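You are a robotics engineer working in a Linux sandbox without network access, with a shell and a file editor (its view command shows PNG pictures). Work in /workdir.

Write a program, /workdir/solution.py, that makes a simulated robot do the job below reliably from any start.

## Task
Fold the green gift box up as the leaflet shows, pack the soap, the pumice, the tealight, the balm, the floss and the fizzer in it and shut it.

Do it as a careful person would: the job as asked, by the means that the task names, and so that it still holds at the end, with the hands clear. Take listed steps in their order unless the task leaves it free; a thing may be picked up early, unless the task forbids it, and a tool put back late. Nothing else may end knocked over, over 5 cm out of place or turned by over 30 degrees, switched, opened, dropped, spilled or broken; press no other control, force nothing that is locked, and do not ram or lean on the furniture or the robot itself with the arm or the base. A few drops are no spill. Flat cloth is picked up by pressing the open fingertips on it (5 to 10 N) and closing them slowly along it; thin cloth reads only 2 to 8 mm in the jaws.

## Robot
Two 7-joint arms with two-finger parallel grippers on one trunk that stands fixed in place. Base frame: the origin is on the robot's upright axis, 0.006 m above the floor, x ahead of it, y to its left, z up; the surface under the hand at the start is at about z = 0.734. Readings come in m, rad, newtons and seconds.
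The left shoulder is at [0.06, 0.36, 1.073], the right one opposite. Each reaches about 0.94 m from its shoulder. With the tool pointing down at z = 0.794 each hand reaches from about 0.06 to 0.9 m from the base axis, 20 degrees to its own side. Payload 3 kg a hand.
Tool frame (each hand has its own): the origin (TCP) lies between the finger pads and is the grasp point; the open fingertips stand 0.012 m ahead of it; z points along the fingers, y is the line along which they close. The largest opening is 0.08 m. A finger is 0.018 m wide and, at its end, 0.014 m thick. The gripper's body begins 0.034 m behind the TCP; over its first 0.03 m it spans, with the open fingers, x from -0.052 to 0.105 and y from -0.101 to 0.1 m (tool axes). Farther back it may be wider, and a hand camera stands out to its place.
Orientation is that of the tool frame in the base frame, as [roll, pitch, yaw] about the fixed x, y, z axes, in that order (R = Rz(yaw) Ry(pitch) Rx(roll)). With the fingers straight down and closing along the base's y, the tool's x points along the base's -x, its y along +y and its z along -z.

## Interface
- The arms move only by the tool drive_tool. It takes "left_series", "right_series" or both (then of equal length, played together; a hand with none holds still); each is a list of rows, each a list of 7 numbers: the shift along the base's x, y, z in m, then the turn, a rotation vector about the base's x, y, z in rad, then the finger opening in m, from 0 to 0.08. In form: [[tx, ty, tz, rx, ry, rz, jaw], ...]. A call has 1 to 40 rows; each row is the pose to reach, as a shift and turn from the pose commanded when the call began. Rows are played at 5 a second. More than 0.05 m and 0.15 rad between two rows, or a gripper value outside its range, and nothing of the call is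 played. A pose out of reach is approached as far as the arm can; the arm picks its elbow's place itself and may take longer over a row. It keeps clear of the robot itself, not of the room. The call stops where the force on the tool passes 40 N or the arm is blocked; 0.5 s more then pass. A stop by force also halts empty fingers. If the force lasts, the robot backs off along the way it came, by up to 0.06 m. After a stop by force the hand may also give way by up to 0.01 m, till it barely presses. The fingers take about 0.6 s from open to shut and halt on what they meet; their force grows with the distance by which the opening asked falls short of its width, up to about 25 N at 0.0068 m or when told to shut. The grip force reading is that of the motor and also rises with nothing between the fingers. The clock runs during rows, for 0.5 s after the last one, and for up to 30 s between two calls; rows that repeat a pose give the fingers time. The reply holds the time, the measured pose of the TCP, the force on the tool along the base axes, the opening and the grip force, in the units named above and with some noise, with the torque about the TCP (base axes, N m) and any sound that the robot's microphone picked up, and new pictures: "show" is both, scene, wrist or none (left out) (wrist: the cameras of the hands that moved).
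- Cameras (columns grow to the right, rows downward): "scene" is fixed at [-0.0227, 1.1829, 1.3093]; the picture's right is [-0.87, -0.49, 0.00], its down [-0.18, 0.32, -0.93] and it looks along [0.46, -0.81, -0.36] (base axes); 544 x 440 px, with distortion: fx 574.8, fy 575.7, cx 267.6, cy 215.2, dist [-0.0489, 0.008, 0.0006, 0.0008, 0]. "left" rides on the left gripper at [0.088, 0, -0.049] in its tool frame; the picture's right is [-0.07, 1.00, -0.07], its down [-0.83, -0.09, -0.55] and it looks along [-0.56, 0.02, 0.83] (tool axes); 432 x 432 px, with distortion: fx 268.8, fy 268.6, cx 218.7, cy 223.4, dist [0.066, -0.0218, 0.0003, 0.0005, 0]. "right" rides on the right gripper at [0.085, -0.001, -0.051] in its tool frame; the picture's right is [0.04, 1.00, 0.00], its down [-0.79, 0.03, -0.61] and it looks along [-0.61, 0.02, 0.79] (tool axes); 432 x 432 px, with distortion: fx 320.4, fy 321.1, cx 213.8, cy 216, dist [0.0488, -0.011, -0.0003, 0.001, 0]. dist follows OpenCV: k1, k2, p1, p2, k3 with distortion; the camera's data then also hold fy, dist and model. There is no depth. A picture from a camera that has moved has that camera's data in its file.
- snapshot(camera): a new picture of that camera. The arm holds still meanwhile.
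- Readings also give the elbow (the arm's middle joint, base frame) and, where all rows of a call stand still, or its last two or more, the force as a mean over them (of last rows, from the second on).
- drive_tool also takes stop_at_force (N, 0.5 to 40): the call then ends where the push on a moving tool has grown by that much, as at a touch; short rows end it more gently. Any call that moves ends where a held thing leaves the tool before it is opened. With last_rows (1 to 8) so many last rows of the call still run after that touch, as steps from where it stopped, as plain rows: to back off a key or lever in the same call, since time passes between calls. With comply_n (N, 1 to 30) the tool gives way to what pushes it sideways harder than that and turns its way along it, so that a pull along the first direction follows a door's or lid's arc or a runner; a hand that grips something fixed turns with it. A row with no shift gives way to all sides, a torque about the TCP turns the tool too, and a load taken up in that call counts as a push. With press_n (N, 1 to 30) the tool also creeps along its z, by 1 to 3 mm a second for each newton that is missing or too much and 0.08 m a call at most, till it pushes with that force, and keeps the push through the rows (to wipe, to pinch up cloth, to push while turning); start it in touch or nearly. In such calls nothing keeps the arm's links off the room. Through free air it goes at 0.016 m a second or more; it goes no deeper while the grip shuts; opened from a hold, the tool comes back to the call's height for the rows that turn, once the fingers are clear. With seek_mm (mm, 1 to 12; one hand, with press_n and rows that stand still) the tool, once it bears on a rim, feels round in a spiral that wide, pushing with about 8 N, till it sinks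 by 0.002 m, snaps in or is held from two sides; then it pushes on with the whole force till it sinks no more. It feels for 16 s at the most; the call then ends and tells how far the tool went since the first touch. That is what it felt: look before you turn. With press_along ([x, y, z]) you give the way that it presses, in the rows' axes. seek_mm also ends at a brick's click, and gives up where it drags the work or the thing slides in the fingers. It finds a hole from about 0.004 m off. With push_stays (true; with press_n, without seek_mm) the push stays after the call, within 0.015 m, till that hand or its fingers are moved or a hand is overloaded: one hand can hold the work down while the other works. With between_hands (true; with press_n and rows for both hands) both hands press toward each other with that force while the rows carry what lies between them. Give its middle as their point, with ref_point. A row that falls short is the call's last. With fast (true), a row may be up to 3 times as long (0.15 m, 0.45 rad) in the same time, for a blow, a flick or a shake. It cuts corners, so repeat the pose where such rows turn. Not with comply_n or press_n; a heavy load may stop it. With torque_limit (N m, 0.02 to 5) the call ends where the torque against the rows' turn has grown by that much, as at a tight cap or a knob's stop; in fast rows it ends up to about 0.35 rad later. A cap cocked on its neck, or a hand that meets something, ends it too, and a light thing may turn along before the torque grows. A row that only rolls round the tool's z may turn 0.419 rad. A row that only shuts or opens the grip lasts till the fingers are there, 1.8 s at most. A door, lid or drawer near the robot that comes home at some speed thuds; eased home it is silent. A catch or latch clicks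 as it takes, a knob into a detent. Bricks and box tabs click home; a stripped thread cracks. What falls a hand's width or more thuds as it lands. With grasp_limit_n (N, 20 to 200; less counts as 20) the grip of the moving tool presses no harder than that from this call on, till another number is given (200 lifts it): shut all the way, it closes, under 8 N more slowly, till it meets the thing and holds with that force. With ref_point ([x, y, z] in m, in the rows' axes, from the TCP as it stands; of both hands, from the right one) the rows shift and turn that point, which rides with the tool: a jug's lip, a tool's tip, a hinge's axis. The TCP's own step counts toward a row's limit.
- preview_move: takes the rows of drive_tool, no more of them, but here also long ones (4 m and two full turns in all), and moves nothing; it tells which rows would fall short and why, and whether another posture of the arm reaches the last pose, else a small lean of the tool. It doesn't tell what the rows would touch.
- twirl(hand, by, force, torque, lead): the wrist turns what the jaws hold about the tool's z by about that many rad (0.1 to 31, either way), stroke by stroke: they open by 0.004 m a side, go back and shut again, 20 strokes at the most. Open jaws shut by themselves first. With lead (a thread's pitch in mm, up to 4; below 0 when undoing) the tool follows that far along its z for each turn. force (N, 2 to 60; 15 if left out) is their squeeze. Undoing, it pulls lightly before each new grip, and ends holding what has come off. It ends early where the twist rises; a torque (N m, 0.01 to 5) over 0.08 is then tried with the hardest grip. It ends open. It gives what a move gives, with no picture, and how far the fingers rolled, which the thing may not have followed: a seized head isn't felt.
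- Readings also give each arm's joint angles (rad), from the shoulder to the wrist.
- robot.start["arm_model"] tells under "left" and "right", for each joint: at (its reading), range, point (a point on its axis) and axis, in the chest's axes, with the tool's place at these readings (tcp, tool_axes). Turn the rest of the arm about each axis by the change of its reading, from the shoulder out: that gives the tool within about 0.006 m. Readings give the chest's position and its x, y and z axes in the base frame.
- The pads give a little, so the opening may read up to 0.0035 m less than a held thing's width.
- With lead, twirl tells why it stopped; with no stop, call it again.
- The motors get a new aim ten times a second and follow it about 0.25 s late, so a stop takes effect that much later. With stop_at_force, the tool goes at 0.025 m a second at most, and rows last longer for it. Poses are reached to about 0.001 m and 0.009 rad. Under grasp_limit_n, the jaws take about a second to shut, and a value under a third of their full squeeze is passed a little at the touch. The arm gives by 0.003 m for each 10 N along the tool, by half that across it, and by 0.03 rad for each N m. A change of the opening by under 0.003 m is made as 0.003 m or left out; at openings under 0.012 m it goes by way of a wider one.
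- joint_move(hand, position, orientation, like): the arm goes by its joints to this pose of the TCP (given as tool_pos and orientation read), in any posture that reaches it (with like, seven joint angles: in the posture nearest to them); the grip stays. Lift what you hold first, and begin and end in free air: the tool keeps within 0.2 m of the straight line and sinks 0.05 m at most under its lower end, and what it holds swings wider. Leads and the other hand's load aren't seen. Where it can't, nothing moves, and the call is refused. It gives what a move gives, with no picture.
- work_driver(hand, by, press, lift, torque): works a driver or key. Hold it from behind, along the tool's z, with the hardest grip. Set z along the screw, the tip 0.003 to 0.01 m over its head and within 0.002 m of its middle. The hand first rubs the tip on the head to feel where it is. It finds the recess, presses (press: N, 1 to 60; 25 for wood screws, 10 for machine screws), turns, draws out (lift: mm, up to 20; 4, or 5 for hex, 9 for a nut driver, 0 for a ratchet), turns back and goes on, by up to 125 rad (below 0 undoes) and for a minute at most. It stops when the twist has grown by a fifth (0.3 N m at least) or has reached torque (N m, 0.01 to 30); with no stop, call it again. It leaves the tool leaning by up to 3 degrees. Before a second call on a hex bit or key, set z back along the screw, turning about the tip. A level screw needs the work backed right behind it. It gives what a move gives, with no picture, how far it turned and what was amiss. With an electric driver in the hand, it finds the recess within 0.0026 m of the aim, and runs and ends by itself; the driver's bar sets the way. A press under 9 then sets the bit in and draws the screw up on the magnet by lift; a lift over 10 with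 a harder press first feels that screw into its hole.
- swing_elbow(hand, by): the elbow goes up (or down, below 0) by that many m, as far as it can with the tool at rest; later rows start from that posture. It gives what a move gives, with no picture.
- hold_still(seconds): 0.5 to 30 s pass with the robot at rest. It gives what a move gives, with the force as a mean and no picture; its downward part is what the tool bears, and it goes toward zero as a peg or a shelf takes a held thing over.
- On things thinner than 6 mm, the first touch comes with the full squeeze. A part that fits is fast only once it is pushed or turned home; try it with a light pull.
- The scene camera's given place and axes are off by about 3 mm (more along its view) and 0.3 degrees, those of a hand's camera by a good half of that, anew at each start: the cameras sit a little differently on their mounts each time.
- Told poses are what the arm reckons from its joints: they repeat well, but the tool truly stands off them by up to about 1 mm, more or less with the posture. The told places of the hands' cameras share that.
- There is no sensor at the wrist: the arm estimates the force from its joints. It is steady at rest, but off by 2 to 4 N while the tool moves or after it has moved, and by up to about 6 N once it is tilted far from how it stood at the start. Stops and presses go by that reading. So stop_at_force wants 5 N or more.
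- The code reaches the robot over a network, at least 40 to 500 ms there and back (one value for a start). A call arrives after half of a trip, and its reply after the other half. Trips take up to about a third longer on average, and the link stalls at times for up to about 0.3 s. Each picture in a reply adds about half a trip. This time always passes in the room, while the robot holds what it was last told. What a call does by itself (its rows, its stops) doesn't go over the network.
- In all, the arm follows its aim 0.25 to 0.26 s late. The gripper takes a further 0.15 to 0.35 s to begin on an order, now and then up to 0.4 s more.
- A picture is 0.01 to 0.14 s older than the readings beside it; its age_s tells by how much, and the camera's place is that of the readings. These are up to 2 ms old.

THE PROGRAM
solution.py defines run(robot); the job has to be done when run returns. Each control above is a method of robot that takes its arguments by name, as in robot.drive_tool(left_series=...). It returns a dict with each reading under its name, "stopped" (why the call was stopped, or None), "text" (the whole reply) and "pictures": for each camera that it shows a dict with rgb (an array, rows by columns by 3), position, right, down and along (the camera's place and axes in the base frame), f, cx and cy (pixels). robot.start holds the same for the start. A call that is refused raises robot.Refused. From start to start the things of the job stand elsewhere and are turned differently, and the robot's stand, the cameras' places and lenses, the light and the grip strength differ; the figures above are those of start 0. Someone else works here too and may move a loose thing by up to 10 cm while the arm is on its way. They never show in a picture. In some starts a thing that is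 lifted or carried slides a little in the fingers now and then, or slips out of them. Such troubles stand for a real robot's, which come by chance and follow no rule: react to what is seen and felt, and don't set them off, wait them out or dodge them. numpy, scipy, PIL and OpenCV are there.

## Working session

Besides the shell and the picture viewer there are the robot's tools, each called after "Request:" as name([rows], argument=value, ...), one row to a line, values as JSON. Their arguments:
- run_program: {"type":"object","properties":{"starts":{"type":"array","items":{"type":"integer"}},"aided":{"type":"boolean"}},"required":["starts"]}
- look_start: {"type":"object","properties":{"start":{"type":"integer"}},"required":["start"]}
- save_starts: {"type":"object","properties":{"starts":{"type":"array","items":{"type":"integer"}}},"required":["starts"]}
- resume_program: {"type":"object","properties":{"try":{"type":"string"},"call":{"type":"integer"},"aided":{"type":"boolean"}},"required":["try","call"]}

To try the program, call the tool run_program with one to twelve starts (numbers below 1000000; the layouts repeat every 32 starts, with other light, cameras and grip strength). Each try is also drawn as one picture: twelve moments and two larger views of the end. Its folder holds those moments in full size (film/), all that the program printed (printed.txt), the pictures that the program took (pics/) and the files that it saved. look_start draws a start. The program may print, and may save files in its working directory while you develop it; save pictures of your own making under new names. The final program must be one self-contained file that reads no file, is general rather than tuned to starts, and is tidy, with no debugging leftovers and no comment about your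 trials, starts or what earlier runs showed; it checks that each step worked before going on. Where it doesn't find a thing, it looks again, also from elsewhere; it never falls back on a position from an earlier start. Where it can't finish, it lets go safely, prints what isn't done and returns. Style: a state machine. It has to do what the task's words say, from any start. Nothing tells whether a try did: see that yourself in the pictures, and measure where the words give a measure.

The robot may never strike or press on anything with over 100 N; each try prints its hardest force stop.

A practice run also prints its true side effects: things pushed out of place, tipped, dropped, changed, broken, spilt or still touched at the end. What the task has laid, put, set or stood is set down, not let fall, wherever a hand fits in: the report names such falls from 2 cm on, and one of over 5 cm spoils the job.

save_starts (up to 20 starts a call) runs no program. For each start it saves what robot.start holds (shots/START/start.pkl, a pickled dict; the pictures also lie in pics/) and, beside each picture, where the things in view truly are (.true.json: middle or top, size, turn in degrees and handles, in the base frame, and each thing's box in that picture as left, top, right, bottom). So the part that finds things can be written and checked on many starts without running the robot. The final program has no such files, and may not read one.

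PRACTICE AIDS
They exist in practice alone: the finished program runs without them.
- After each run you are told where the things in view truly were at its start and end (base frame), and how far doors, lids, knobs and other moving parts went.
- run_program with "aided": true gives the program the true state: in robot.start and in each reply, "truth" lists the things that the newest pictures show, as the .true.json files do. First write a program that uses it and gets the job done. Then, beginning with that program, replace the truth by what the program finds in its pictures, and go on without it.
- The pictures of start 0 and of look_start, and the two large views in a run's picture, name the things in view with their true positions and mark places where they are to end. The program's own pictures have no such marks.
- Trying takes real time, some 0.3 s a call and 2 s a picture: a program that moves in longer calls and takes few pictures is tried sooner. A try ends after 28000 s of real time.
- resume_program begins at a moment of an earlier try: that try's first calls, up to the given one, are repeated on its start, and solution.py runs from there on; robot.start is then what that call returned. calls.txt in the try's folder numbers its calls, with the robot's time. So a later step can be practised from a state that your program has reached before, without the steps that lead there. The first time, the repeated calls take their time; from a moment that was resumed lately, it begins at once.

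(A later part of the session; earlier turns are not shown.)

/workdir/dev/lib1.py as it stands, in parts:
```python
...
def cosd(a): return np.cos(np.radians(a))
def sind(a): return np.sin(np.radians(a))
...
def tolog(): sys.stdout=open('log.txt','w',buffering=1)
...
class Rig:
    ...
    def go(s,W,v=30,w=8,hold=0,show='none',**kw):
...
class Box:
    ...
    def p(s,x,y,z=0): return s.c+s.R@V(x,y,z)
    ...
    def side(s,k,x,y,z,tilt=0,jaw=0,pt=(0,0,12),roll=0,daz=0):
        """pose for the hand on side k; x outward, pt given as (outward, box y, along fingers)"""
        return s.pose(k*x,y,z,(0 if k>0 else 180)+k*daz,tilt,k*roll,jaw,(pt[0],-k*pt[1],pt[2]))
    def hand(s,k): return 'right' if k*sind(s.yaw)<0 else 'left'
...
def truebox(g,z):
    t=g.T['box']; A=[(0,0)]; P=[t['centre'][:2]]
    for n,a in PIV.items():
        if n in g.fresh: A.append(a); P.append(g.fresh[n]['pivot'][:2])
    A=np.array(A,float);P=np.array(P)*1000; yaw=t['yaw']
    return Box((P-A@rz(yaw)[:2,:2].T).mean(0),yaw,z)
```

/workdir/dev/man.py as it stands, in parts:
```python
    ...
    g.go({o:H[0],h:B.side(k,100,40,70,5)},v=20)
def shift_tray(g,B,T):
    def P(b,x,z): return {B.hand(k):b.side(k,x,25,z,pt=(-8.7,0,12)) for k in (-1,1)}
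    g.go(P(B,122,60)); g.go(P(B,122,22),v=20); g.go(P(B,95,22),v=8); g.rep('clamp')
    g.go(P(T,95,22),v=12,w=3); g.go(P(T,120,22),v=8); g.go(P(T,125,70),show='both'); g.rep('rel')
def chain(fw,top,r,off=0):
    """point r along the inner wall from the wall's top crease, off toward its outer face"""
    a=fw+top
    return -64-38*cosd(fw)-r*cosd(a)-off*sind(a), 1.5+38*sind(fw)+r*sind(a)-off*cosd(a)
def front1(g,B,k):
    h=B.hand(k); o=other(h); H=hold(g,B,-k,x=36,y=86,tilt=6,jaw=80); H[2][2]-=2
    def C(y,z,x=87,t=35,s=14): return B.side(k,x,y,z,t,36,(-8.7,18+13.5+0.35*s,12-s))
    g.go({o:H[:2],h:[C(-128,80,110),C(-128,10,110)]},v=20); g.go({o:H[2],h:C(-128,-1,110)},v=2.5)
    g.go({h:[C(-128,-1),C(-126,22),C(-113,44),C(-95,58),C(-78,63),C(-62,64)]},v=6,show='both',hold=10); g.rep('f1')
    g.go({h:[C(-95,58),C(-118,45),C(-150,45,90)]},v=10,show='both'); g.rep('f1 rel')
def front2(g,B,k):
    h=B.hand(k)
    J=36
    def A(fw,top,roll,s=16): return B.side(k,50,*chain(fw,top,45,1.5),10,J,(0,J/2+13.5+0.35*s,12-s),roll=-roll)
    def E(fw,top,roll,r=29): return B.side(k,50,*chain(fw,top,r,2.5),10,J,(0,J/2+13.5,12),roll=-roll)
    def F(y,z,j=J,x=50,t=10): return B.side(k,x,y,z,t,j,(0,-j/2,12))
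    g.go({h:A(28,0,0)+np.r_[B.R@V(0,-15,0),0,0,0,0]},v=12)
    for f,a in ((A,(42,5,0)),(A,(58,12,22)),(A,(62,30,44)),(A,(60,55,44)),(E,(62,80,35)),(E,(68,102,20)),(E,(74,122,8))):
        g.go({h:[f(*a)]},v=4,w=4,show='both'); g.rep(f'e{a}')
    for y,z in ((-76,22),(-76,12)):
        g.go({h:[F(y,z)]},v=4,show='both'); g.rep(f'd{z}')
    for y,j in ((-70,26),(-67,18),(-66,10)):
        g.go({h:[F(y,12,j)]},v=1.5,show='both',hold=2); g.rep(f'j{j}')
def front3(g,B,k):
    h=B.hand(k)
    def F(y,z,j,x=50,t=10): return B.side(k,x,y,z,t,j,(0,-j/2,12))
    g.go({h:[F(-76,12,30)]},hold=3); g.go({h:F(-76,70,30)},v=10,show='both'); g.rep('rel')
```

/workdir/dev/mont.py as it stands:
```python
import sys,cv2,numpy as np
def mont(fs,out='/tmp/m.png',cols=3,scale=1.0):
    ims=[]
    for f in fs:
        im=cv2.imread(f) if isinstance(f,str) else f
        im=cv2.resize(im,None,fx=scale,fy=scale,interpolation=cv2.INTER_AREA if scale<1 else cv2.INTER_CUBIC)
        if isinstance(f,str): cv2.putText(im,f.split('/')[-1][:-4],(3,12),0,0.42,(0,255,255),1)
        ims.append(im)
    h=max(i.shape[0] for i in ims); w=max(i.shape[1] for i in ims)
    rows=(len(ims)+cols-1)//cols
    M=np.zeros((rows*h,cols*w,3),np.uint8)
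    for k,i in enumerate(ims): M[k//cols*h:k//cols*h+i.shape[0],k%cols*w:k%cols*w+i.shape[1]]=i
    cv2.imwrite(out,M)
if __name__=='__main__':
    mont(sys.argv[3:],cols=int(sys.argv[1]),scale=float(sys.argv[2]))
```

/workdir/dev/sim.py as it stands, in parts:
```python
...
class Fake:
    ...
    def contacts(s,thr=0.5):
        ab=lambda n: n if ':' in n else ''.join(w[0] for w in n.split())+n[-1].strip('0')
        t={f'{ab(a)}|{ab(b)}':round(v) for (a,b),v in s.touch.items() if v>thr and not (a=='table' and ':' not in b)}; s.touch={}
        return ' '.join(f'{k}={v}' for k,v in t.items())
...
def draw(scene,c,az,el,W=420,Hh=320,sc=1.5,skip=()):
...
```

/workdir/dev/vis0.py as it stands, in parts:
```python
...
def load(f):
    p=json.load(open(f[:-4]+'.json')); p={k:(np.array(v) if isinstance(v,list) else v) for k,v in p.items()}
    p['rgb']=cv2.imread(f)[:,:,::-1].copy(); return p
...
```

View /workdir/runs/025_start2/film.png

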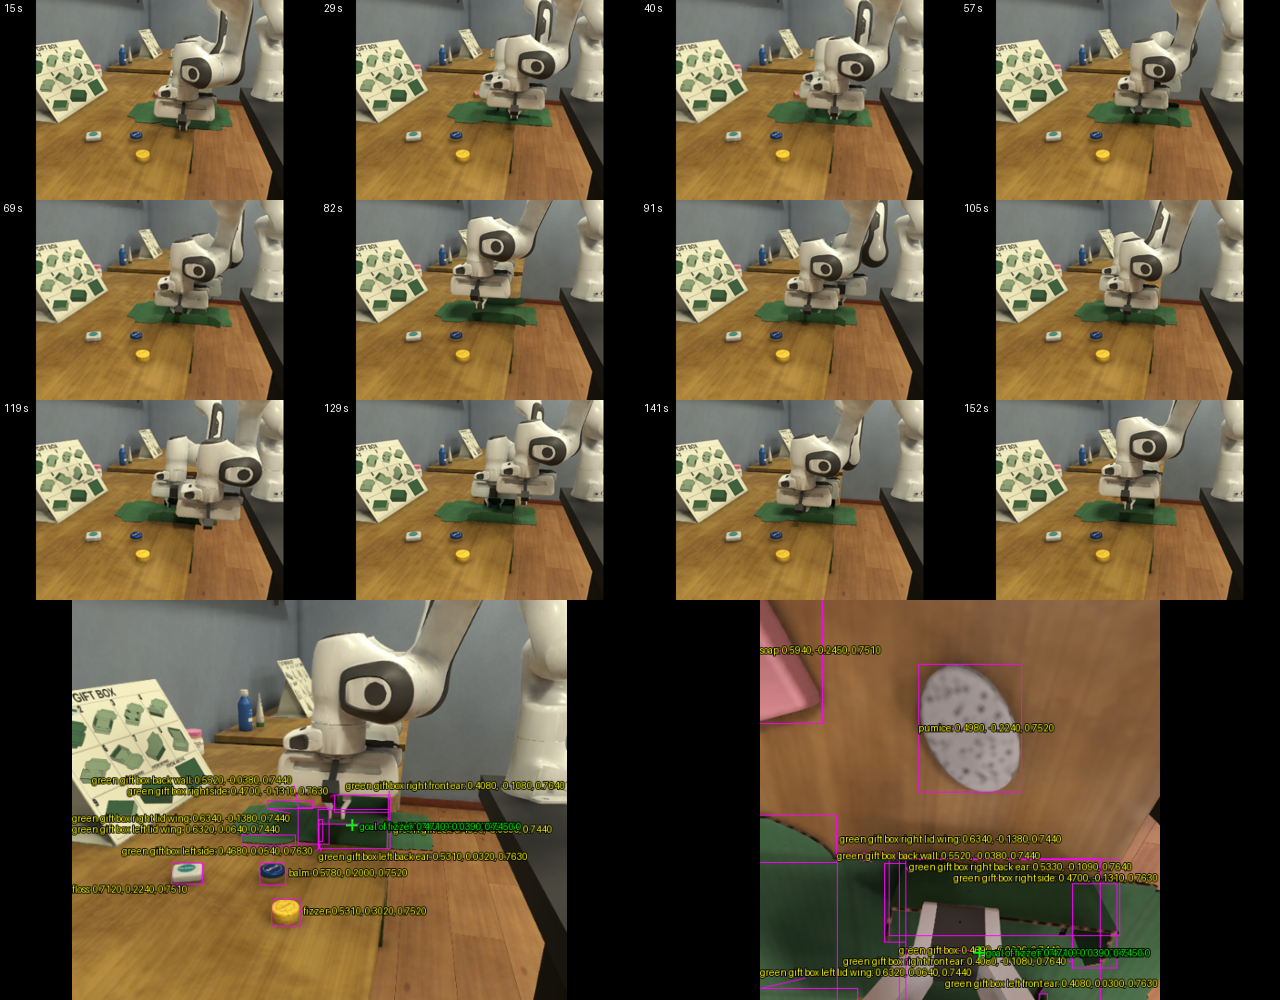

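```bash
cd /workdir && ls runs/004_start0/pics runs/003_start0/pics | grep png; python dev/mont.py 4 0.5 runs/003_start0/pics/0*_right.png runs/004_start0/pics/0*_left.png
```

```text
000_left.png
000_right.png
000_scene.png
002_right.png
004_right.png
005_right.png
007_right.png
008_right.png
010_right.png
000_left.png
000_right.png
000_scene.png
001_left.png
005_left.png
010_left.png
014_left.png
```

View /tmp/m.png

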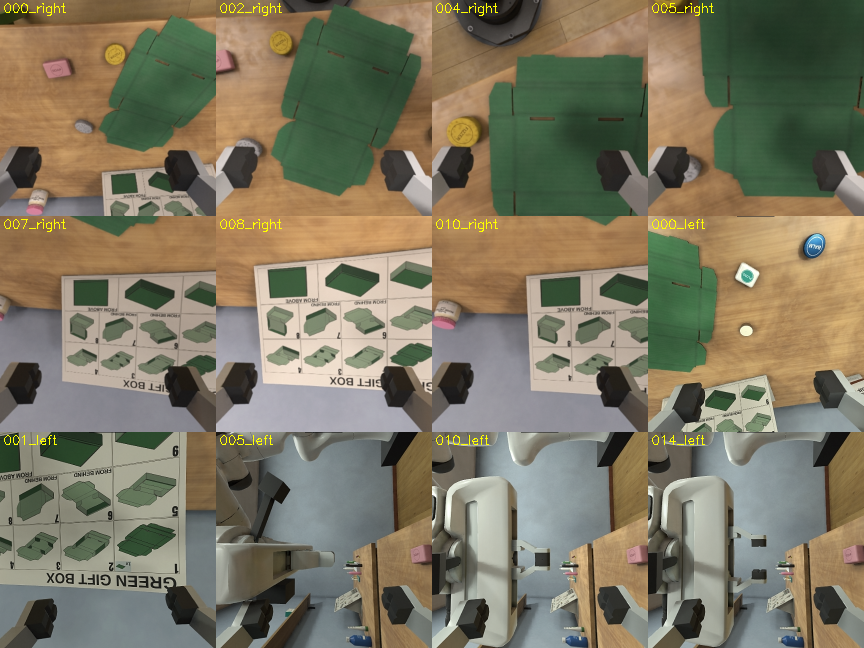

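```bash
cd /workdir && python -c "
import cv2,numpy as np
a=cv2.imread('runs/004_start0/pics/001_left.png')[::-1,::-1][110:432,50:432]
b=cv2.imread('runs/003_start0/pics/008_right.png')[::-1,::-1][100:360,0:380]
a=cv2.resize(a,None,fx=1.9,fy=1.9,interpolation=cv2.INTER_CUBIC);b=cv2.resize(b,None,fx=1.9,fy=1.9,interpolation=cv2.INTER_CUBIC)
M=np.zeros((a.shape[0],a.shape[1]+b.shape[1],3),np.uint8);M[:,:a.shape[1]]=a;M[:b.shape[0],a.shape[1]:]=b
cv2.imwrite('/tmp/m.png',M)"; python - <<'E'
import json,glob
t=json.load(open('/workdir/shots/2/pics/000_scene.true.json')) if glob.glob('/workdir/shots/2/pics/000_scene.true.json') else None
for x in (t if isinstance(t,list) else t.get('things',[]))[:30]: print(str(x)[:420])
E
```

```text
{'name': 'green gift box', 'centre': [0.565, -0.05, 0.744], 'size': [0.183, 0.128, 0.003], 'yaw': -91.0, 'tilt': 0, 'foot_top_z': [0.742, 0.745], 'box': [216, 224, 303, 266]}
{'name': 'soap', 'centre': [0.594, -0.245, 0.751], 'size': [0.052, 0.035, 0.018], 'yaw': -68.0, 'tilt': 0, 'foot_top_z': [0.742, 0.76], 'box': [258, 200, 277, 214]}
{'name': 'green gift box inside', 'top': [0.567, -0.05, 0.745], 'size': [0.156, 0.091], 'yaw': -91.0}
{'name': 'pumice', 'centre': [0.498, -0.224, 0.752], 'size': [0.06, 0.04, 0.019], 'yaw': -56.0, 'tilt': 0, 'foot_top_z': [0.742, 0.761], 'box': [298, 205, 319, 220]}
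{'name': 'tealight', 'centre': [0.531, -0.448, 0.751], 'size': [0.041, 0.041, 0.017], 'yaw': 33.0, 'tilt': 0, 'foot_top_z': [0.742, 0.759], 'box': [298, 180, 313, 191]}
{'name': 'balm', 'centre': [0.578, 0.2, 0.752], 'size': [0.04, 0.04, 0.019], 'yaw': -120.0, 'tilt': 0, 'foot_top_z': [0.742, 0.761], 'box': [206, 289, 234, 313]}
{'name': 'floss', 'centre': [0.712, 0.224, 0.751], 'size': [0.047, 0.041, 0.017], 'yaw': -158.0, 'tilt': 0, 'foot_top_z': [0.742, 0.759], 'box': [109, 289, 143, 312]}
{'name': 'fizzer', 'centre': [0.531, 0.302, 0.752], 'size': [0.039, 0.039, 0.019], 'yaw': -125.0, 'tilt': 0, 'foot_top_z': [0.742, 0.761], 'box': [219, 329, 250, 358]}
{'name': 'green gift box right front ear', 'centre': [0.479, -0.159, 0.744], 'handles': [[0.461, -0.155, 0.744]], 'moves': 'turns', 'axis': [0.02, 1.0, 0.0], 'pivot': [0.502, -0.16, 0.744], 'now': 0.0, 'shut_open': [90.0, 0.0], 'box': [302, 223, 327, 230]}
{'name': 'green gift box right side', 'centre': [0.563, -0.161, 0.744], 'moves': 'turns', 'axis': [-1.0, 0.02, 0.0], 'pivot': [0.563, -0.142, 0.744], 'now': 0.0, 'shut_open': [90.0, 0.0], 'box': [244, 218, 305, 229]}
{'name': 'green gift box front wall', 'centre': [0.482, -0.049, 0.744], 'moves': 'turns', 'axis': [0.02, 1.0, 0.0], 'pivot': [0.501, -0.049, 0.744], 'now': -0.0, 'shut_open': [90.0, 0.0], 'box': [289, 228, 322, 268]}
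{'name': 'green gift box wall top', 'centre': [0.459, -0.048, 0.744], 'moves': 'turns', 'axis': [0.02, 1.0, 0.0], 'pivot': [0.463, -0.048, 0.744], 'now': -0.0, 'shut_open': [90.0, 0.0], 'box': [312, 230, 325, 268]}
{'name': 'green gift box inner wall', 'centre': [0.437, -0.048, 0.744], 'handles': [[0.427, -0.048, 0.744]], 'moves': 'turns', 'axis': [0.02, 1.0, 0.0], 'pivot': [0.456, -0.048, 0.744], 'now': 0.0, 'shut_open': [90.0, 0.0], 'box': [315, 230, 343, 269]}
{'name': 'green gift box right back ear', 'centre': [0.645, -0.162, 0.744], 'handles': [[0.661, -0.158, 0.744]], 'moves': 'turns', 'axis': [-0.02, -1.0, 0.0], 'pivot': [0.624, -0.162, 0.744], 'now': 0.0, 'shut_open': [90.0, 0.0], 'box': [223, 218, 248, 224]}
{'name': 'green gift box left front ear', 'centre': [0.482, 0.062, 0.744], 'handles': [[0.465, 0.054, 0.744]], 'moves': 'turns', 'axis': [0.02, 1.0, 0.0], 'pivot': [0.506, 0.062, 0.744], 'now': 0.0, 'shut_open': [90.0, 0.0], 'box': [283, 266, 315, 277]}
{'name': 'green gift box left side', 'centre': [0.567, 0.061, 0.744], 'moves': 'turns', 'axis': [1.0, -0.02, 0.0], 'pivot': [0.566, 0.041, 0.744], 'now': 0.0, 'shut_open': [90.0, 0.0], 'box': [211, 258, 287, 275]}
```

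View /tmp/m.png

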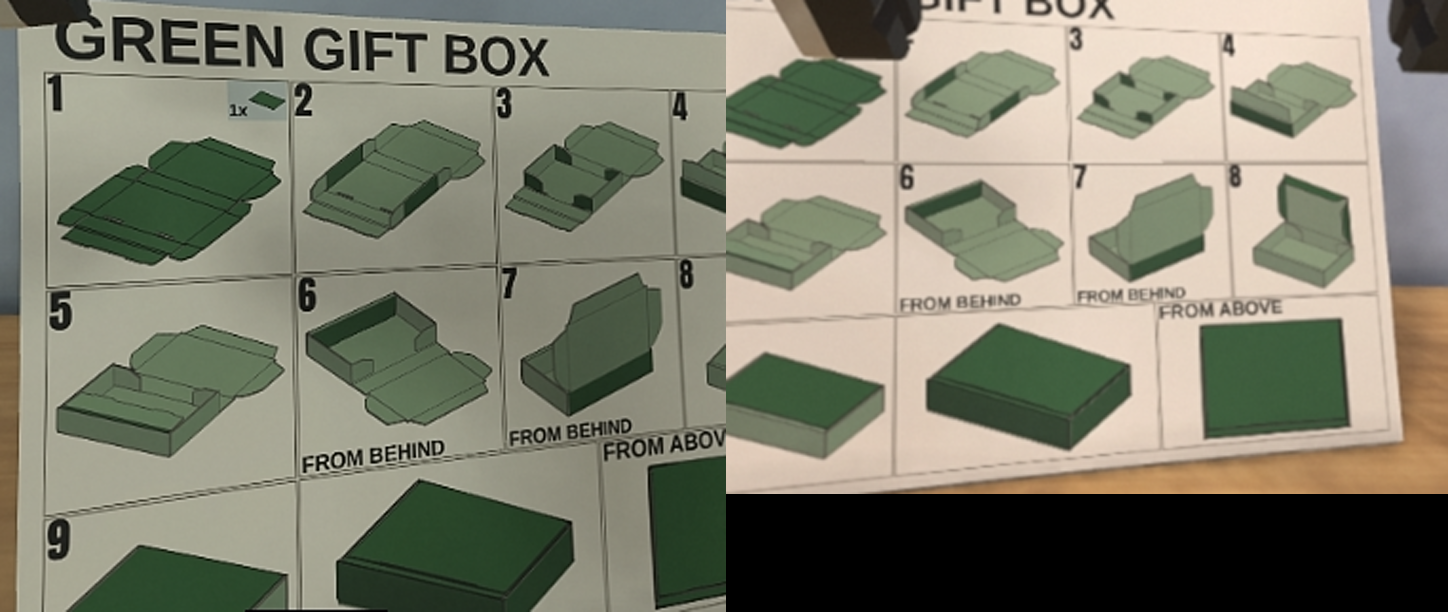

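```bash
cd /workdir && dev/l 3 230 | cut -c1-230 | head -60
```

```text
== 023_start2/
3 f1  |l e[-0.  -0.5  0.3] F[-6  1  3] w35.6 |r e[ 1.3 -0.4  7.5] F[-1 -4 16] w79.8 fw=86 iw=2 lbe=84 lfe=88 ls=78 rbe=82 wt=3 ([0.496, -0.039, 0.744], -91.0, 0)
4 f1 rel  |l e[ 0.4 -0.  -0.1] F[-3  0  0] w36.0 |r e[ 1.3 -0.4  7.5] F[-2 -4 17] w79.8 iw=1 lbe=84 lfe=83 rbe=82 rs=78 wt=1 ([0.496, -0.039, 0.744], -91.0, 0)
6 e(42, 5, 0)  |l e[-0.1  0.2 -0.2] F[-1  1  0] w36.0 |r e[ 1.3 -0.4  7.5] F[-1 -4 17] w79.8 fw=45 iw=1 lbe=84 lfe=83 rbe=82 wt=1 ([0.496, -0.039, 0.744], -91.0, 0)
7 e(58, 12, 22)  |l e[ 0.1  0.3 -0.5] F[-4  0 -2] w35.8 |r e[ 1.3 -0.4  7.5] F[-1 -4 17] w79.8 fw=58 iw=1 lbe=84 lfe=83 rbe=82 wt=2 ([0.496, -0.039, 0.744], -91.0, 0)
   TEXT 8 ['left hand out of reach, approached as far as the arm can: row 6 (row 6: the arm would meet the other arm; short by 0.004 m and 0.052 rad)']
8 e(62, 30, 44)  |l e[-9.8 -0.6 -5.1] F[-6  1  3] w35.6 |r e[ 1.3 -0.4  7.5] F[-1 -4 17] w79.8 fw=66 iw=2 lbe=84 lfe=83 rbe=82 wt=3 ([0.496, -0.039, 0.744], -91.0, 0)
   TEXT 9 ['left hand out of reach, approached as far as the arm can: row 2 (row 2: the arm would meet the other arm; short by 0.006 m and 0.0 rad)']
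9 e(60, 55, 44)  |l e[-26.2  -0.4  -1.3] F[-6  1  5] w35.4 |r e[ 1.4 -0.4  7.5] F[-1 -4 16] w79.8 fw=65 iw=2 lbe=84 lfe=83 rbe=82 wt=3 ([0.496, -0.039, 0.744], -91.0, 0)
10 e(62, 80, 35)  |l e[-24.3  -1.5   0.9] F[-5 -3  8] w35.6 |r e[ 1.4 -0.4  7.5] F[-1 -4 16] w79.8 fw=50 iw=23 lbe=84 lfe=83 rbe=82 wt=41 ([0.496, -0.039, 0.744], -91.0, 0)
11 e(68, 102, 20)  |l e[-24.5  -1.5   0.2] F[-2 -1  7] w35.7 |r e[ 1.4 -0.4  7.5] F[-1 -4 16] w79.8 fw=44 iw=21 lbe=84 lfe=83 rbe=82 wt=75 ([0.496, -0.039, 0.744], -91.0, 0)
12 e(74, 122, 8)  |l e[-23.8  -2.    4.2] F[-5 -1 16] w35.7 |r e[ 1.4 -0.4  7.5] F[ 0 -4 16] w79.8 fw=43 iw=19 lbe=84 lfe=83 rbe=82 wt=90 ([0.496, -0.039, 0.744], -91.0, 0)
   STOPPED 13 stopped in row 6 (left hand): the force on the tool passed its limit at 43 N (the readings are from after the stop); the commanded pose is now the measured one
== 024_start2/
3 side  |l e[-0.1  1.7 -0.8] F[-3  5  0] w0.0 |r e[1.1 0.1 7.4] F[-3 -4 20] w30.1 ls=120 ([0.413, -0.04, 0.744], -90.0, 0)
4 side 140  |l e[0.2 2.  0. ] F[-1  7  1] w0.0 |r e[1.3 0.1 7.4] F[-4 -5 21] w30.1 lbe=-1 lfe=-1 ls=135 ([0.413, -0.04, 0.744], -90.0, 0)
5 side 150  |l e[0.3 3.3 2.1] F[-3 10  8] w0.0 |r e[ 1.3 -0.   7.4] F[-3 -5 20] w30.1 lbe=-10 lfe=-10 ls=140 ([0.413, -0.04, 0.744], -90.0, 0)
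6 side 158  |l e[0.6 3.3 3.7] F[-4 13 12] w0.0 |r e[ 1.4 -0.2  7.4] F[-3 -6 21] w30.1 lbe=-24 lfe=-24 ls=145 ([0.413, -0.04, 0.744], -90.0, 0)
7 side 166  |l e[0.5 3.1 5.2] F[-4 12 15] w0.0 |r e[ 1.5 -0.3  7.4] F[-2 -6 21] w30.1 lbe=-41 lfe=-41 ls=150 ([0.413, -0.04, 0.744], -90.0, 0)
9 rel  |l e[ 1.1  0.1 -0.4] F[ 0 -1 -1] w0.0 |r e[-0.6 -0.4 -1. ] F[ 2 -1  0] w30.0 lbe=-39 lfe=-39 ls=94 ([0.413, -0.04, 0.744], -90.0, 0)
12 side  |l e[ 5.3  5.6 10.7] F[ 0 17 27] w30.0 |r e[ -3.5 -11.1  -1.9] F[ -7 -33  -1] w0.0 bw=2 lbe=-39 lfe=-39 ls=94 rs=72 ([0.418, -0.034, 0.755], -89.0, 7)
   STOPPED 13 stopped in row 5 (right hand): the force on the tool passed its limit at 40 N (the readings are from after the stop); the commanded pose is now the measured one
== 025_start2/
3 side  |l e[ 0.1  1.4 -1. ] F[-2  4 -1] w0.0 |r e[ 1.3 -0.   7.7] F[-2 -6 18] w29.8 ls=120 ([0.413, -0.04, 0.744], -90.0, 0)
4 side 140  |l e[ 0.1  1.9 -0.1] F[-1  5  1] w0.0 |r e[ 1.4 -0.   7.7] F[-2 -6 20] w29.8 ls=135 ([0.413, -0.04, 0.744], -90.0, 0)
5 side 162  |l e[0.1 3.8 5.1] F[-7 13 16] w0.0 |r e[ 1.5 -0.1  7.7] F[-1 -8 19] w29.8 lbe=-24 lfe=-24 ls=146 ([0.413, -0.04, 0.744], -90.0, 0)
7 rel  |l e[ 1.1 -0.  -0.1] F[-1 -1 -2] w0.0 |r e[-0.1  0.2 -0.7] F[-1 -2 -2] w30.0 lbe=-30 lfe=-30 ls=91 ([0.414, -0.04, 0.744], -90.0, 0)
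10 side  |l e[1.8 0.  7.2] F[-3  3 18] w30.0 |r e[ 0.3 -1.5 -1. ] F[ 0 -5  0] w0.0 lbe=-30 ls=91 rs=123 ([0.415, -0.039, 0.744], -90.0, 0)
11 side 140  |l e[1.9 0.1 7.2] F[-2  4 18] w30.0 |r e[-0.1 -2.2  1.1] F[ 1 -6  2] w0.0 lbe=-30 ls=91 rbe=-2 rfe=-2 rs=136 ([0.415, -0.039, 0.744], -90.0, 0)
12 side 162  |l e[2.  0.2 7.2] F[-2  5 18] w30.0 |r e[ 0.2 -3.7  5.5] F[ -3 -17  20] w0.0 lbe=-30 ls=91 rbe=-29 rfe=-29 rs=148 ([0.415, -0.039, 0.744], -90.0, 0)
14 rel  |l e[ 0.7  0.2 -0.8] F[-1 -1 -2] w30.0 |r e[ 0.9 -0.9 -0.3] F[1 2 2] w0.0 lbe=-30 lfe=-30 ls=91 rbe=-37 rfe=-37 rs=93 ([0.415, -0.039, 0.744], -90.0, 0)
17 clamp  |l e[ 0.6 -0.5 -0.4] F[-2  0 -2] w0.0 |r e[-0.1  0.2 -0.1] F[ 2 -2  1] w0.0 lbe=-30 lfe=-30 ls=91 rbe=-37 rfe=-37 rs=93 ([0.415, -0.039, 0.744], -90.0, 0)
20 rel  |l e[ 0.3  0.4 -0.4] F[-2  1 -2] w0.0 |r e[-0.4 -0.3 -0.9] F[-1 -1  0] w0.0 lbe=-23 lfe=-30 ls=91 rbe=-29 rfe=-37 rs=93 ([0.466, -0.04, 0.744], -90.0, 0)
[466.5 -40.2 742.4] -90.0
24 ear a  |r e[-0.8  0.4 -0.2] F[-2 -2  1] w0.0 lbe=-23 lfe=-30 ls=91 rfe=80 rs=88 ([0.467, -0.04, 0.744], -90.0, 0)
25 ear b  |r e[0.2 0.  1.4] F[1 0 3] w0.0 lbe=-23 lfe=-30 ls=91 rfe=157 rs=92 ([0.468, -0.04, 0.744], -89.0, 0)
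26 ear rel  |r e[ 0.2 -0.3 -0.1] F[0 0 2] w0.0 lbe=-23 lfe=-30 ls=91 rfe=87 rs=92 ([0.468, -0.04, 0.744], -89.0, 0)
28 ear a  |r e[-0.1  0.6  0.3] F[-1  1  1] w0.0 lbe=-23 lfe=-30 ls=91 rbe=86 rfe=87 rs=89 ([0.468, -0.04, 0.744], -89.0, 0)
29 ear b  |r e[-0.5  0.   0.4] F[2 0 1] w0.0 lbe=-23 lfe=-30 ls=91 rbe=155 rfe=87 rs=85 ([0.468, -0.04, 0.744], -89.0, 0)
30 ear rel  |r e[-0.2 -0.6 -0.1] F[ 0 -1  1] w0.0 lbe=-23 lfe=-30 ls=91 rbe=86 rs=84 ([0.468, -0.041, 0.744], -89.0, 0)
35 ear a  |l e[ 0.   0.4 -0.5] F[-2  0 -1] w0.0 lfe=82 ls=87 rbe=82 rfe=87 rs=84 ([0.468, -0.04, 0.744], -89.0, 0)
36 ear b  |l e[ 0.6 -0.   1. ] F[-3 -1  1] w0.0 lbe=-23 lfe=163 ls=91 rbe=82 rfe=87 rs=84 ([0.469, -0.04, 0.744], -90.0, 0)
37 ear rel  |l e[ 0.4 -0.5 -0.3] F[-2  1 -1] w0.0 lfe=90 ls=91 rbe=82 rfe=87 rs=84 ([0.469, -0.04, 0.744], -90.0, 0)
39 ear a  |l e[0.7 0.1 0.3] F[ 2 -2  1] w0.0 lbe=83 lfe=90 ls=86 rbe=82 rfe=87 rs=84 ([0.469, -0.04, 0.744], -90.0, 0)
40 ear b  |l e[ 0.1 -0.1 -0.2] F[-1 -2 -1] w0.0 lbe=156 lfe=90 ls=86 rbe=82 rfe=87 rs=84 ([0.469, -0.04, 0.744], -89.0, 0)
41 ear rel  |l e[-0.3  0.5 -0. ] F[-2 -2  0] w0.0 lbe=86 lfe=90 ls=84 rbe=82 rfe=87 rs=84 ([0.469, -0.04, 0.744], -89.0, 0)
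45 clamp  |l e[ 0.3 -0.3 -0.5] F[-2 -1  0] w0.0 |r e[ 0.3  0.1 -0.3] F[ 0 -2  0] w0.0 lbe=86 lfe=90 ls=88 rbe=82 rfe=87 rs=87 ([0.469, -0.039, 0.744], -89.0, 0)
48 rel  |l e[ 0.2  0.3 -0.5] F[-2  1 -1] w0.0 |r e[-0.4 -0.7 -0.7] F[ 0 -1 -1] w0.0 lbe=86 lfe=90 ls=88 rbe=82 rfe=87 rs=87 ([0.469, -0.039, 0.744], -89.0, 0)
```

```bash
cd /workdir && python - <<'E'
s=open('dev/man.py').read()
a=s.index('def shift_tray'); b=s.index('def chain')
s=s[:a]+'''def shift_tray(g,B,T):
    def P(b,x,z): return {B.hand(k):b.side(k,x,20,z,2,pt=(-8.7,0,12)) for k in (-1,1)}
    g.go(P(B,112,60)); g.go(P(B,108,1),v=12); g.go(P(B,91.8,1),v=4,hold=1,show='both'); g.rep('clamp')
    g.go(P(T,91.8,1),v=12,w=3,hold=1); g.go(P(T,104,2),v=6); g.go(P(T,110,70),show='both'); g.rep('rel')
'''+s[b:]
a=s.index('def front2'); b=s.index('def front3')
s=s[:a]+'''def front2(g,B,k):
    h=B.hand(k)
    J=40
    def E(fw,top,r,off=1.5): return B.side(k,50,*chain(fw,top,r,off),10,J,(0,J/2+13.5,12))
    def I(a,r=25): return B.side(k,50,-57+r*cosd(a)+1.5*sind(a),39.5-r*sind(a)+1.5*cosd(a)+1.5,10,J,(0,J/2,12))
    def F(y,z,j=J,x=50,t=10): return B.side(k,x,y,z,t,j,(0,j/2,12))
    g.go({h:[E(30,0,35,8)]},v=12)
    for f,a in ((E,(60,0,35)),(E,(90,0,35,5)),(E,(90,20,35)),(E,(90,45,36)),(E,(90,70,40)),(I,(0,)),(I,(25,)),(I,(50,)),(I,(70,))):
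        g.go({h:[f(*a)]},v=4,w=4,show='both'); g.rep(f'e{a}',[h])
'''+s[b:]
open('dev/man.py','w').write(s)
E
cat > dev/t1.py <<'E'
from man import *; from sim import *; from mont import mont; import time
F={'left side':(88,86),'right side':(88,86)}; F.update({f'{a} {b} ear':(86,82) for a in ('left','right') for b in ('front','back')})
t=time.time()
r=Fake((469,-40),folds=F); g=Rig(r); B=truebox(g,742.4)
rep=g.rep
def rp(*a): rep(*a); print('      ',r.contacts())
g.rep=rp
shift_tray(g,B,Box((495,-40),-90,742.4)); B=truebox(g,742.4)
front1(g,B,-1); front2(g,B,-1); print(time.time()-t)
mont([draw(f,B.p(-60,-70,40),-80,10,sc=2.5,skip=('r:','cam','wrist')) for f in r.frames[4:13]])
E
cd dev && python t1.py | ./f
cat > ../solution.py <<'E'
import sys; sys.path.insert(0,'/workdir/dev')
from man import *
def run(robot):
    tolog()
    g=Rig(robot); B=truebox(g,742.4)
    shift_tray(g,B,Box((387+108,-40),-90,742.4)); B=truebox(g,742.4); print(B.c,B.yaw)
    front1(g,B,-1); front2(g,B,-1)
E
```

```text
3 clamp  |l e[0.  1.2 0.1] F[0 3 0] w0.0 -0.0 lfe=85 ls=91 rfe=85 rs=91 ([0.469, -0.04, 0.7439], -90.0, 0)
       ls|l:f+=2 ls|l:f-=2 rs|r:f+=2 rs|r:f-=2
6 rel  |l e[-0. -0. -0.] F[0 0 0] w0.0  lfe=85 ls=91 rfe=85 rs=91 ([0.4946, -0.04, 0.7439], -90.0, 0)
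       ls|l:f+=3 ls|l:f-=2 rs|r:f+=2 rs|r:f-=3
9 f1  |l e[-1.1  0.4  0.4] F[-3  1  1] w35.6  fw=88 iw=5 lfe=90 ls=88 rfe=90 rs=88 wt=7 ([0.4946, -0.0408, 0.7441], -89.7, 0)
        iw|l:f+=6
10 f1 rel  |l e[ 0. -0.  0.] F[0 0 0] w36.0  fw=43 lfe=87 ls=88 rfe=87 rs=88 ([0.4945, -0.0409, 0.7441], -89.6, 0)
       iw|l:f+=3 
12 e(60, 0, 35)  |l e[-0.5 -0.   0.2] F[-1  0  1] w39.8 fw=64 iw=4 lfe=87 ls=87 rfe=87 rs=87 wt=4 ([0.4946, -0.0408, 0.7441], -89.7, 0)
        iw2|l:f+=4
13 e(90, 0, 35, 5)  |l e[-0.7 -0.1  0.3] F[-2  0  1] w39.8 fw=82 iw=7 lfe=89 ls=87 rfe=89 rs=87 wt=8 ([0.4947, -0.0407, 0.7441], -89.7, 0)
       iw2|l:f+=2 
14 e(90, 20, 35)  |l e[-1.3 -0.   0.5] F[-3  0  1] w39.5 fw=90 iw=9 lfe=90 ls=87 rfe=90 rs=87 wt=11 ([0.4948, -0.0407, 0.7441], -89.7, 0)
       lfe|fw=1 rfe|fw=1 iw2|l:f+=3  iw|l:f+=3
15 e(90, 45, 36)  |l e[-1.9  0.   1.1] F[-5  0  3] w39.3 fw=90 iw=14 lfe=90 ls=87 rfe=90 rs=87 wt=32 ([0.4949, -0.0406, 0.7441], -89.8, 0)
       lfe|fw=3 rfe|fw=3 iw|l:f+=6 
16 e(90, 70, 40)  |l e[-1.3  0.   1.5] F[-3  0  4] w39.6 fw=90 iw=14 lfe=90 ls=87 rfe=90 rs=87 wt=58 ([0.495, -0.0406, 0.7441], -89.8, 0)
       lfe|fw=3 rfe|fw=3 iw|l:f+=5 
17 e(0,)  |l e[-0.9  0.   1.9] F[-2  0  4] w39.7 fw=90 iw=14 lfe=90 ls=87 rfe=90 rs=87 wt=76 ([0.4951, -0.0406, 0.744], -89.8, 0)
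       lfe|fw=2 rfe|fw=2 iw|l:f+=5  iw2|l:f+=4
18 e(25,)  |l e[0.3 0.  2.5] F[1 0 6] w40.1 fw=90 iw=15 lfe=90 ls=88 rfe=90 rs=88 wt=94 ([0.495, -0.0406, 0.744], -89.8, 0)
       lfe|fw=1 rfe|fw=1 iw|l:f+=7 iw2|l:f+=2  lfe|wt=3 rfe|wt=2
19 e(50,)  |l e[1.8 0.  2.3] F[4 0 6] w40.6 fw=89 iw=24 lfe=90 ls=90 rfe=90 rs=90 wt=106 ([0.495, -0.0406, 0.744], -89.8, 0)
       lfe|wt=8 rfe|wt=8 iw|l:f+=8  lfe|fw=3 rfe|fw=2
20 e(70,)  |l e[ 2.4 -0.   1.9] F[6 0 5] w40.8 fw=88 iw=43 lfe=90 ls=90 rfe=90 rs=90 wt=105 ([0.4947, -0.0406, 0.7439], -89.8, 0)
       lfe|wt=6 rfe|wt=6 iw|l:f+=8  lfe|iw=1 rfe|iw=1
3.1972973346710205
```

Request:
resume_program(try="025_start2", call=57, aided=true)

```text
start 2: the program ran to its end; ended at 193 s after 20 calls; force stops 0; side effects: gift is still touched; gift inner is still touched; gift lid is still touched; picture: runs/026_start2/film.png
truly, at the start (base frame, m): green gift box middle [0.565, -0.05, 0.744], turned -91.0 degrees; soap middle [0.594, -0.245, 0.751], turned -68.0 degrees; green gift box inside top [0.567, -0.05, 0.745], turned -91.0 degrees; pumice middle [0.498, -0.224, 0.752], turned -56.0 degrees; tealight middle [0.531, -0.448, 0.751], turned 33.0 degrees; balm middle [0.578, 0.2, 0.752], turned -120.0 degrees; floss middle [0.712, 0.224, 0.751], turned -158.0 degrees; fizzer middle [0.531, 0.302, 0.752], turned -125.0 degrees; green gift box right front ear middle [0.479, -0.159, 0.744], turned to 0.0 degrees (shut 90.0, open 0.0); green gift box right side middle [0.563, -0.161, 0.744], turned to 0.0 degrees (shut 90.0, open 0.0); green gift box front wall middle [0.482, -0.049, 0.744], turned to -0.0 degrees (shut 90.0, open 0.0); green gift box wall top middle [0.459, -0.048, 0.744],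 turned to -0.0 degrees (shut 90.0, open 0.0); green gift box inner wall middle [0.437, -0.048, 0.744], turned to 0.0 degrees (shut 90.0, open 0.0); green gift box right back ear middle [0.645, -0.162, 0.744], turned to 0.0 degrees (shut 90.0, open 0.0); green gift box left front ear middle [0.482, 0.062, 0.744], turned to 0.0 degrees (shut 90.0, open 0.0); green gift box left side middle [0.567, 0.061, 0.744], turned to 0.0 degrees (shut 90.0, open 0.0)
truly, at the end (base frame, m): green gift box middle [0.497, -0.038, 0.744], turned -91.0 degrees; green gift box inside top [0.498, -0.038, 0.745], turned -91.0 degrees; balm middle [0.578, 0.2, 0.752], turned -120.0 degrees; floss middle [0.712, 0.224, 0.751], turned -158.0 degrees; fizzer middle [0.531, 0.302, 0.752], turned -125.0 degrees; green gift box left front ear middle [0.438, 0.03, 0.762], turned to 93.2 degrees (shut 90.0, open 0.0); green gift box back wall middle [0.58, -0.039, 0.744], turned to 0.0 degrees (shut 90.0, open 0.0); green gift box right back ear middle [0.56, -0.108, 0.762], turned to 81.9 degrees (shut 90.0, open 0.0); green gift box wall top middle [0.437, -0.037, 0.781], turned to 98.9 degrees (shut 90.0, open 0.0); green gift box front wall middle [0.433, -0.037, 0.763], turned to 90.5 degrees (shut 90.0, open 0.0); green gift box inner wall middle [0.45, -0.038, 0.765], turned to 47.2 degrees (shut 90.0, open 0.0); green gift box left side middle [0.498, 0.053, 0.763], turned to 92.0 degrees (shut 90.0, open 0.0); green gift box lid middle [0.658, -0.04, 0.744], turned to -0.0 degrees (shut 90.0, open 0.0); green gift box left back ear middle [0.56, 0.03, 0.762], turned to 86.2 degrees (shut 90.0, open 0.0); green gift box right lid wing middle [0.659, -0.141, 0.744], turned to 0.0 degrees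 (shut 90.0, open 0.0); green gift box right side middle [0.496, -0.129, 0.763], turned to 91.6 degrees (shut 90.0, open 0.0)
truly, parts that move: green gift box right front ear turns from 90 (shut) to 0 (open) degrees: 0 at the start, -66.5 to 157.4 on the way, 87.1 at the end; green gift box right side turns from 90 (shut) to 0 (open) degrees: 0 at the start, -0.1 to 156.6 on the way, 91.6 at the end; green gift box front wall turns from 90 (shut) to 0 (open) degrees: -0 at the start, -0.1 to 91.5 on the way, 90.5 at the end; green gift box wall top turns from 90 (shut) to 0 (open) degrees: -0 at the start, -0 to 98.9 on the way, 98.9 at the end; green gift box inner wall turns from 90 (shut) to 0 (open) degrees: 0 at the start, 0 to 47.2 on the way, 47.2 at the end; green gift box right back ear turns from 90 (shut) to 0 (open) degrees: 0 at the start, -66.4 to 154.8 on the way, 81.9 at the end; green gift box left front ear turns from 90 (shut) to 0 (open) degrees: 0 at the start, -57 to 163.1 on the way, 93.2 at the end; green gift box left side turns from 90 (shut) to 0 (open) degrees: 0 at the start, -0.1 to 153.7 on the way, 92 at the end
```

```bash
cd /workdir && dev/l
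```

```text
== 026_start2/
3 clamp  |l e[ 0.9  0.9 -0.3] F[-1  4 -2] w0.0 |r e[ 0.5 -1.1  0.4] F[ 0 -6  0] w0.0 lbe=86 ls=92 rbe=82 rs=92 ([0.469, -0.038, 0.744], -90.0, 0)
6 rel  |l e[ 0.7 -0.7  0. ] F[-2  0  0] w0.0 |r e[ 0.4  0.  -0.7] F[ 2 -2  0] w0.0 lbe=86 lfe=90 ls=92 rbe=82 rfe=87 rs=92 ([0.495, -0.039, 0.744], -91.0, 0)
[495.  -38.5 742.4] -91.0
9 f1  |l e[ 0.2 -0.9  1. ] F[-7  0  3] w35.7 |r e[3.  0.9 7.6] F[ 1 -1 13] w79.8 fw=87 iw=2 lfe=90 ls=91 rbe=82 wt=3 ([0.497, -0.039, 0.744], -91.0, 0)
10 f1 rel  |l e[ 0.8 -0.4  0.6] F[-1  0  1] w36.0 |r e[3.  0.9 7.6] F[ 1 -2 12] w79.8 iw=2 lfe=90 ls=91 rbe=82 rs=92 wt=1 ([0.497, -0.039, 0.744], -91.0, 0)
12 e(60, 0, 35)  |l e[ 0.5 -0.5  0.5] F[-2  0 -1] w39.9 fw=63 iw=2 lfe=90 rbe=82 rs=92 wt=2 ([0.497, -0.039, 0.744], -91.0, 0)
13 e(90, 0, 35, 5)  |l e[ 0.4 -0.6 -0.4] F[-4  0 -1] w39.8 fw=84 iw=3 lfe=90 rbe=82 rs=92 wt=4 ([0.497, -0.039, 0.744], -91.0, 0)
14 e(90, 20, 35)  |l e[-0.4 -0.4  0.2] F[-5 -1  0] w39.6 fw=91 iw=7 lfe=90 rbe=82 rs=92 wt=10 ([0.497, -0.038, 0.744], -91.0, 0)
15 e(90, 45, 36)  |l e[-1.1 -0.3  0.8] F[-7  0  2] w39.3 fw=91 iw=12 lfe=101 ls=91 rbe=82 wt=28 ([0.497, -0.038, 0.744], -91.0, 0)
16 e(90, 70, 40)  |l e[-0.6 -0.4  0.5] F[-6  1  2] w39.5 fw=92 iw=11 lfe=106 ls=91 rbe=82 wt=58 ([0.498, -0.038, 0.744], -91.0, 0)
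17 e(0,)  |l e[-0.5 -1.   1.1] F[-5  1  4] w39.5 fw=92 iw=10 lfe=106 ls=91 rbe=82 wt=78 ([0.498, -0.038, 0.744], -91.0, 0)
18 e(25,)  |l e[ 1.4 -0.8  2.9] F[ 0 -2  6] w40.0 fw=91 iw=10 lfe=98 ls=91 rbe=82 wt=95 ([0.498, -0.038, 0.744], -91.0, 0)
19 e(50,)  |l e[ 3.4 -0.9  3.3] F[2 1 6] w40.5 fw=91 iw=27 lfe=95 ls=92 rbe=82 wt=99 ([0.498, -0.038, 0.744], -91.0, 0)
20 e(70,)  |l e[ 3.6 -1.2  2.9] F[ 4 -1  4] w40.7 fw=91 iw=47 lfe=93 ls=92 rbe=82 wt=99 ([0.497, -0.038, 0.744], -91.0, 0)
```

```bash
cd /workdir && python - <<'E'
s=open('dev/man.py').read()
a=s.index('def front3')
s=s[:a]+'''def front3(g,B,k):
    h=B.hand(k)
    def F(y,z,j,x=50,t=10): return B.side(k,x,y,z,t,j,(0,j/2,12))
    g.go({h:[F(-48,16,j) for j in (36,32,28,24,20)]},v=4,show='both'); g.rep('a')
    for j in (18,14,11,8):
        g.go({h:[F(-60.5+j/2,14,j)]},v=2,show='both',hold=2); g.rep(f'j{j}'); print(g.o[h+'_finger_force'])
    g.go({h:[F(-60.5+15,14,30)]},hold=3,show='both'); g.rep('open')
'''
open('dev/man.py','w').write(s)
E
cat > solution.py <<'E'
import sys; sys.path.insert(0,'/workdir/dev')
from man import *
def run(robot):
    tolog()
    g=Rig(robot); B=truebox(g,742.4); print(B.c,B.yaw)
    B0=Box((495,-38.5),-91,742.4)
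    g.q['left']=B0.side(-1,50,-57+25*cosd(70)+1.5*sind(70),39.5-25*sind(70)+1.5*cosd(70)+1.5,10,40,(0,20,12))
    front3(g,B,-1)
E
```

```text
(no output)
```

Request:
resume_program(try="026_start2", call=77, aided=true)

```text
start 2: the program ran to its end; ended at 204 s after 6 calls; force stops 0; side effects: gift is still touched; gift inner is still touched; gift lid is still touched; picture: runs/027_start2/film.png
truly, at the start (base frame, m): green gift box middle [0.565, -0.05, 0.744], turned -91.0 degrees; soap middle [0.594, -0.245, 0.751], turned -68.0 degrees; green gift box inside top [0.567, -0.05, 0.745], turned -91.0 degrees; pumice middle [0.498, -0.224, 0.752], turned -56.0 degrees; tealight middle [0.531, -0.448, 0.751], turned 33.0 degrees; balm middle [0.578, 0.2, 0.752], turned -120.0 degrees; floss middle [0.712, 0.224, 0.751], turned -158.0 degrees; fizzer middle [0.531, 0.302, 0.752], turned -125.0 degrees; green gift box right front ear middle [0.479, -0.159, 0.744], turned to 0.0 degrees (shut 90.0, open 0.0); green gift box right side middle [0.563, -0.161, 0.744], turned to 0.0 degrees (shut 90.0, open 0.0); green gift box front wall middle [0.482, -0.049, 0.744], turned to -0.0 degrees (shut 90.0, open 0.0); green gift box wall top middle [0.459, -0.048, 0.744], turned to -0.0 degrees (shut 90.0, open 0.0); green gift box inner wall middle [0.437, -0.048, 0.744], turned to 0.0 degrees (shut 90.0, open 0.0); green gift box right back ear middle [0.645, -0.162, 0.744], turned to 0.0 degrees (shut 90.0, open 0.0); green gift box left front ear middle [0.482, 0.062, 0.744], turned to 0.0 degrees (shut 90.0, open 0.0); green gift box left side middle [0.567, 0.061, 0.744], turned to 0.0 degrees (shut 90.0, open 0.0)
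truly, at the end (base frame, m): green gift box middle [0.496, -0.038, 0.744], turned -91.0 degrees; green gift box inside top [0.498, -0.038, 0.745], turned -91.0 degrees; balm middle [0.578, 0.2, 0.752], turned -120.0 degrees; floss middle [0.712, 0.224, 0.751], turned -158.0 degrees; fizzer middle [0.531, 0.302, 0.752], turned -125.0 degrees; green gift box left front ear middle [0.436, 0.03, 0.762], turned to 89.4 degrees (shut 90.0, open 0.0); green gift box back wall middle [0.58, -0.039, 0.744], turned to -0.0 degrees (shut 90.0, open 0.0); green gift box right back ear middle [0.559, -0.108, 0.762], turned to 81.9 degrees (shut 90.0, open 0.0); green gift box wall top middle [0.433, -0.038, 0.782], turned to 85.8 degrees (shut 90.0, open 0.0); green gift box inner wall middle [0.448, -0.038, 0.768], turned to 59.1 degrees (shut 90.0, open 0.0); green gift box front wall middle [0.431, -0.038, 0.763], turned to 86.5 degrees (shut 90.0, open 0.0); green gift box left side middle [0.497, 0.053, 0.763], turned to 91.3 degrees (shut 90.0, open 0.0); green gift box lid middle [0.658, -0.04, 0.744], turned to 0.0 degrees (shut 90.0, open 0.0); green gift box left back ear middle [0.559, 0.031, 0.762], turned to 86.2 degrees (shut 90.0, open 0.0); green gift box right lid wing middle [0.659, -0.141, 0.744], turned to 0.0 degrees (shut 90.0, open 0.0); green gift box right side middle [0.495, -0.129, 0.763], turned to 91.6 degrees (shut 90.0, open 0.0)
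truly, parts that move: green gift box right front ear turns from 90 (shut) to 0 (open) degrees: 0 at the start, 0 to 87.1 on the way, 87.1 at the end; green gift box right side turns from 90 (shut) to 0 (open) degrees: 0 at the start, 0 to 92.1 on the way, 91.6 at the end; green gift box front wall turns from 90 (shut) to 0 (open) degrees: -0 at the start, -0 to 91.5 on the way, 86.5 at the end; green gift box wall top turns from 90 (shut) to 0 (open) degrees: -0 at the start, -0 to 98.9 on the way, 85.8 at the end; green gift box inner wall turns from 90 (shut) to 0 (open) degrees: 0 at the start, 0 to 67.4 on the way, 59.1 at the end; green gift box right back ear turns from 90 (shut) to 0 (open) degrees: 0 at the start, 0 to 81.9 on the way, 81.9 at the end; green gift box left front ear turns from 90 (shut) to 0 (open) degrees: 0 at the start, 0 to 105.8 on the way, 89.4 at the end; green gift box left side turns from 90 (shut) to 0 (open) degrees: 0 at the start, 0 to 92 on the way, 91.3 at the end
```

```bash
cd /workdir && dev/l
```

```text
== 027_start2/
[497.  -38.2 742.4] -91.0
1 a  |l e[0.7 0.  2.1] F[-2  1  5] w20.9 |r e[-0.5  0.2  0. ] F[ 1 -2 13] w79.7 fw=90 iw=53 lfe=92 ls=92 rbe=82 rs=92 wt=98 ([0.496, -0.038, 0.744], -90.0, 0)
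2 j18  |l e[ 2.7 -0.1  3.8] F[0 2 8] w19.7 |r e[-0.5  0.2  0. ] F[ 1 -3 13] w79.7 fw=90 iw=55 lfe=92 ls=92 rbe=82 rs=92 wt=98 ([0.496, -0.038, 0.744], -90.0, 0)
7.9
3 j14  |l e[ 2.1 -0.4  4. ] F[-1  1  9] w19.0 |r e[-0.5  0.2  0. ] F[ 1 -2 13] w79.7 fw=90 iw=58 lfe=90 ls=92 rbe=82 rs=92 wt=97 ([0.496, -0.038, 0.744], -90.0, 0)
21.3
4 j11  |l e[ 1.7 -0.3  3.8] F[-2  2  8] w17.6 |r e[-0.5  0.2  0. ] F[ 1 -2 13] w79.7 fw=90 iw=66 lfe=90 ls=91 rbe=82 rs=92 wt=91 ([0.496, -0.038, 0.744], -90.0, 0)
37.4
5 j8  |l e[ 1.6 -0.3  3.8] F[-2  1  8] w17.4 |r e[-0.5  0.2  0. ] F[ 1 -2 13] w79.7 fw=90 iw=67 lfe=90 ls=91 rbe=82 rs=92 wt=90 ([0.496, -0.038, 0.744], -90.0, 0)
36.3
6 open  |l e[1.5 0.1 5.4] F[-1 -1  0] w30.2 |r e[-0.3  0.1  0. ] F[ 1 -2 13] w79.7 fw=86 iw=59 lbe=86 lfe=89 ls=91 rbe=82 wt=86 ([0.496, -0.038, 0.744], -91.0, 0)
```

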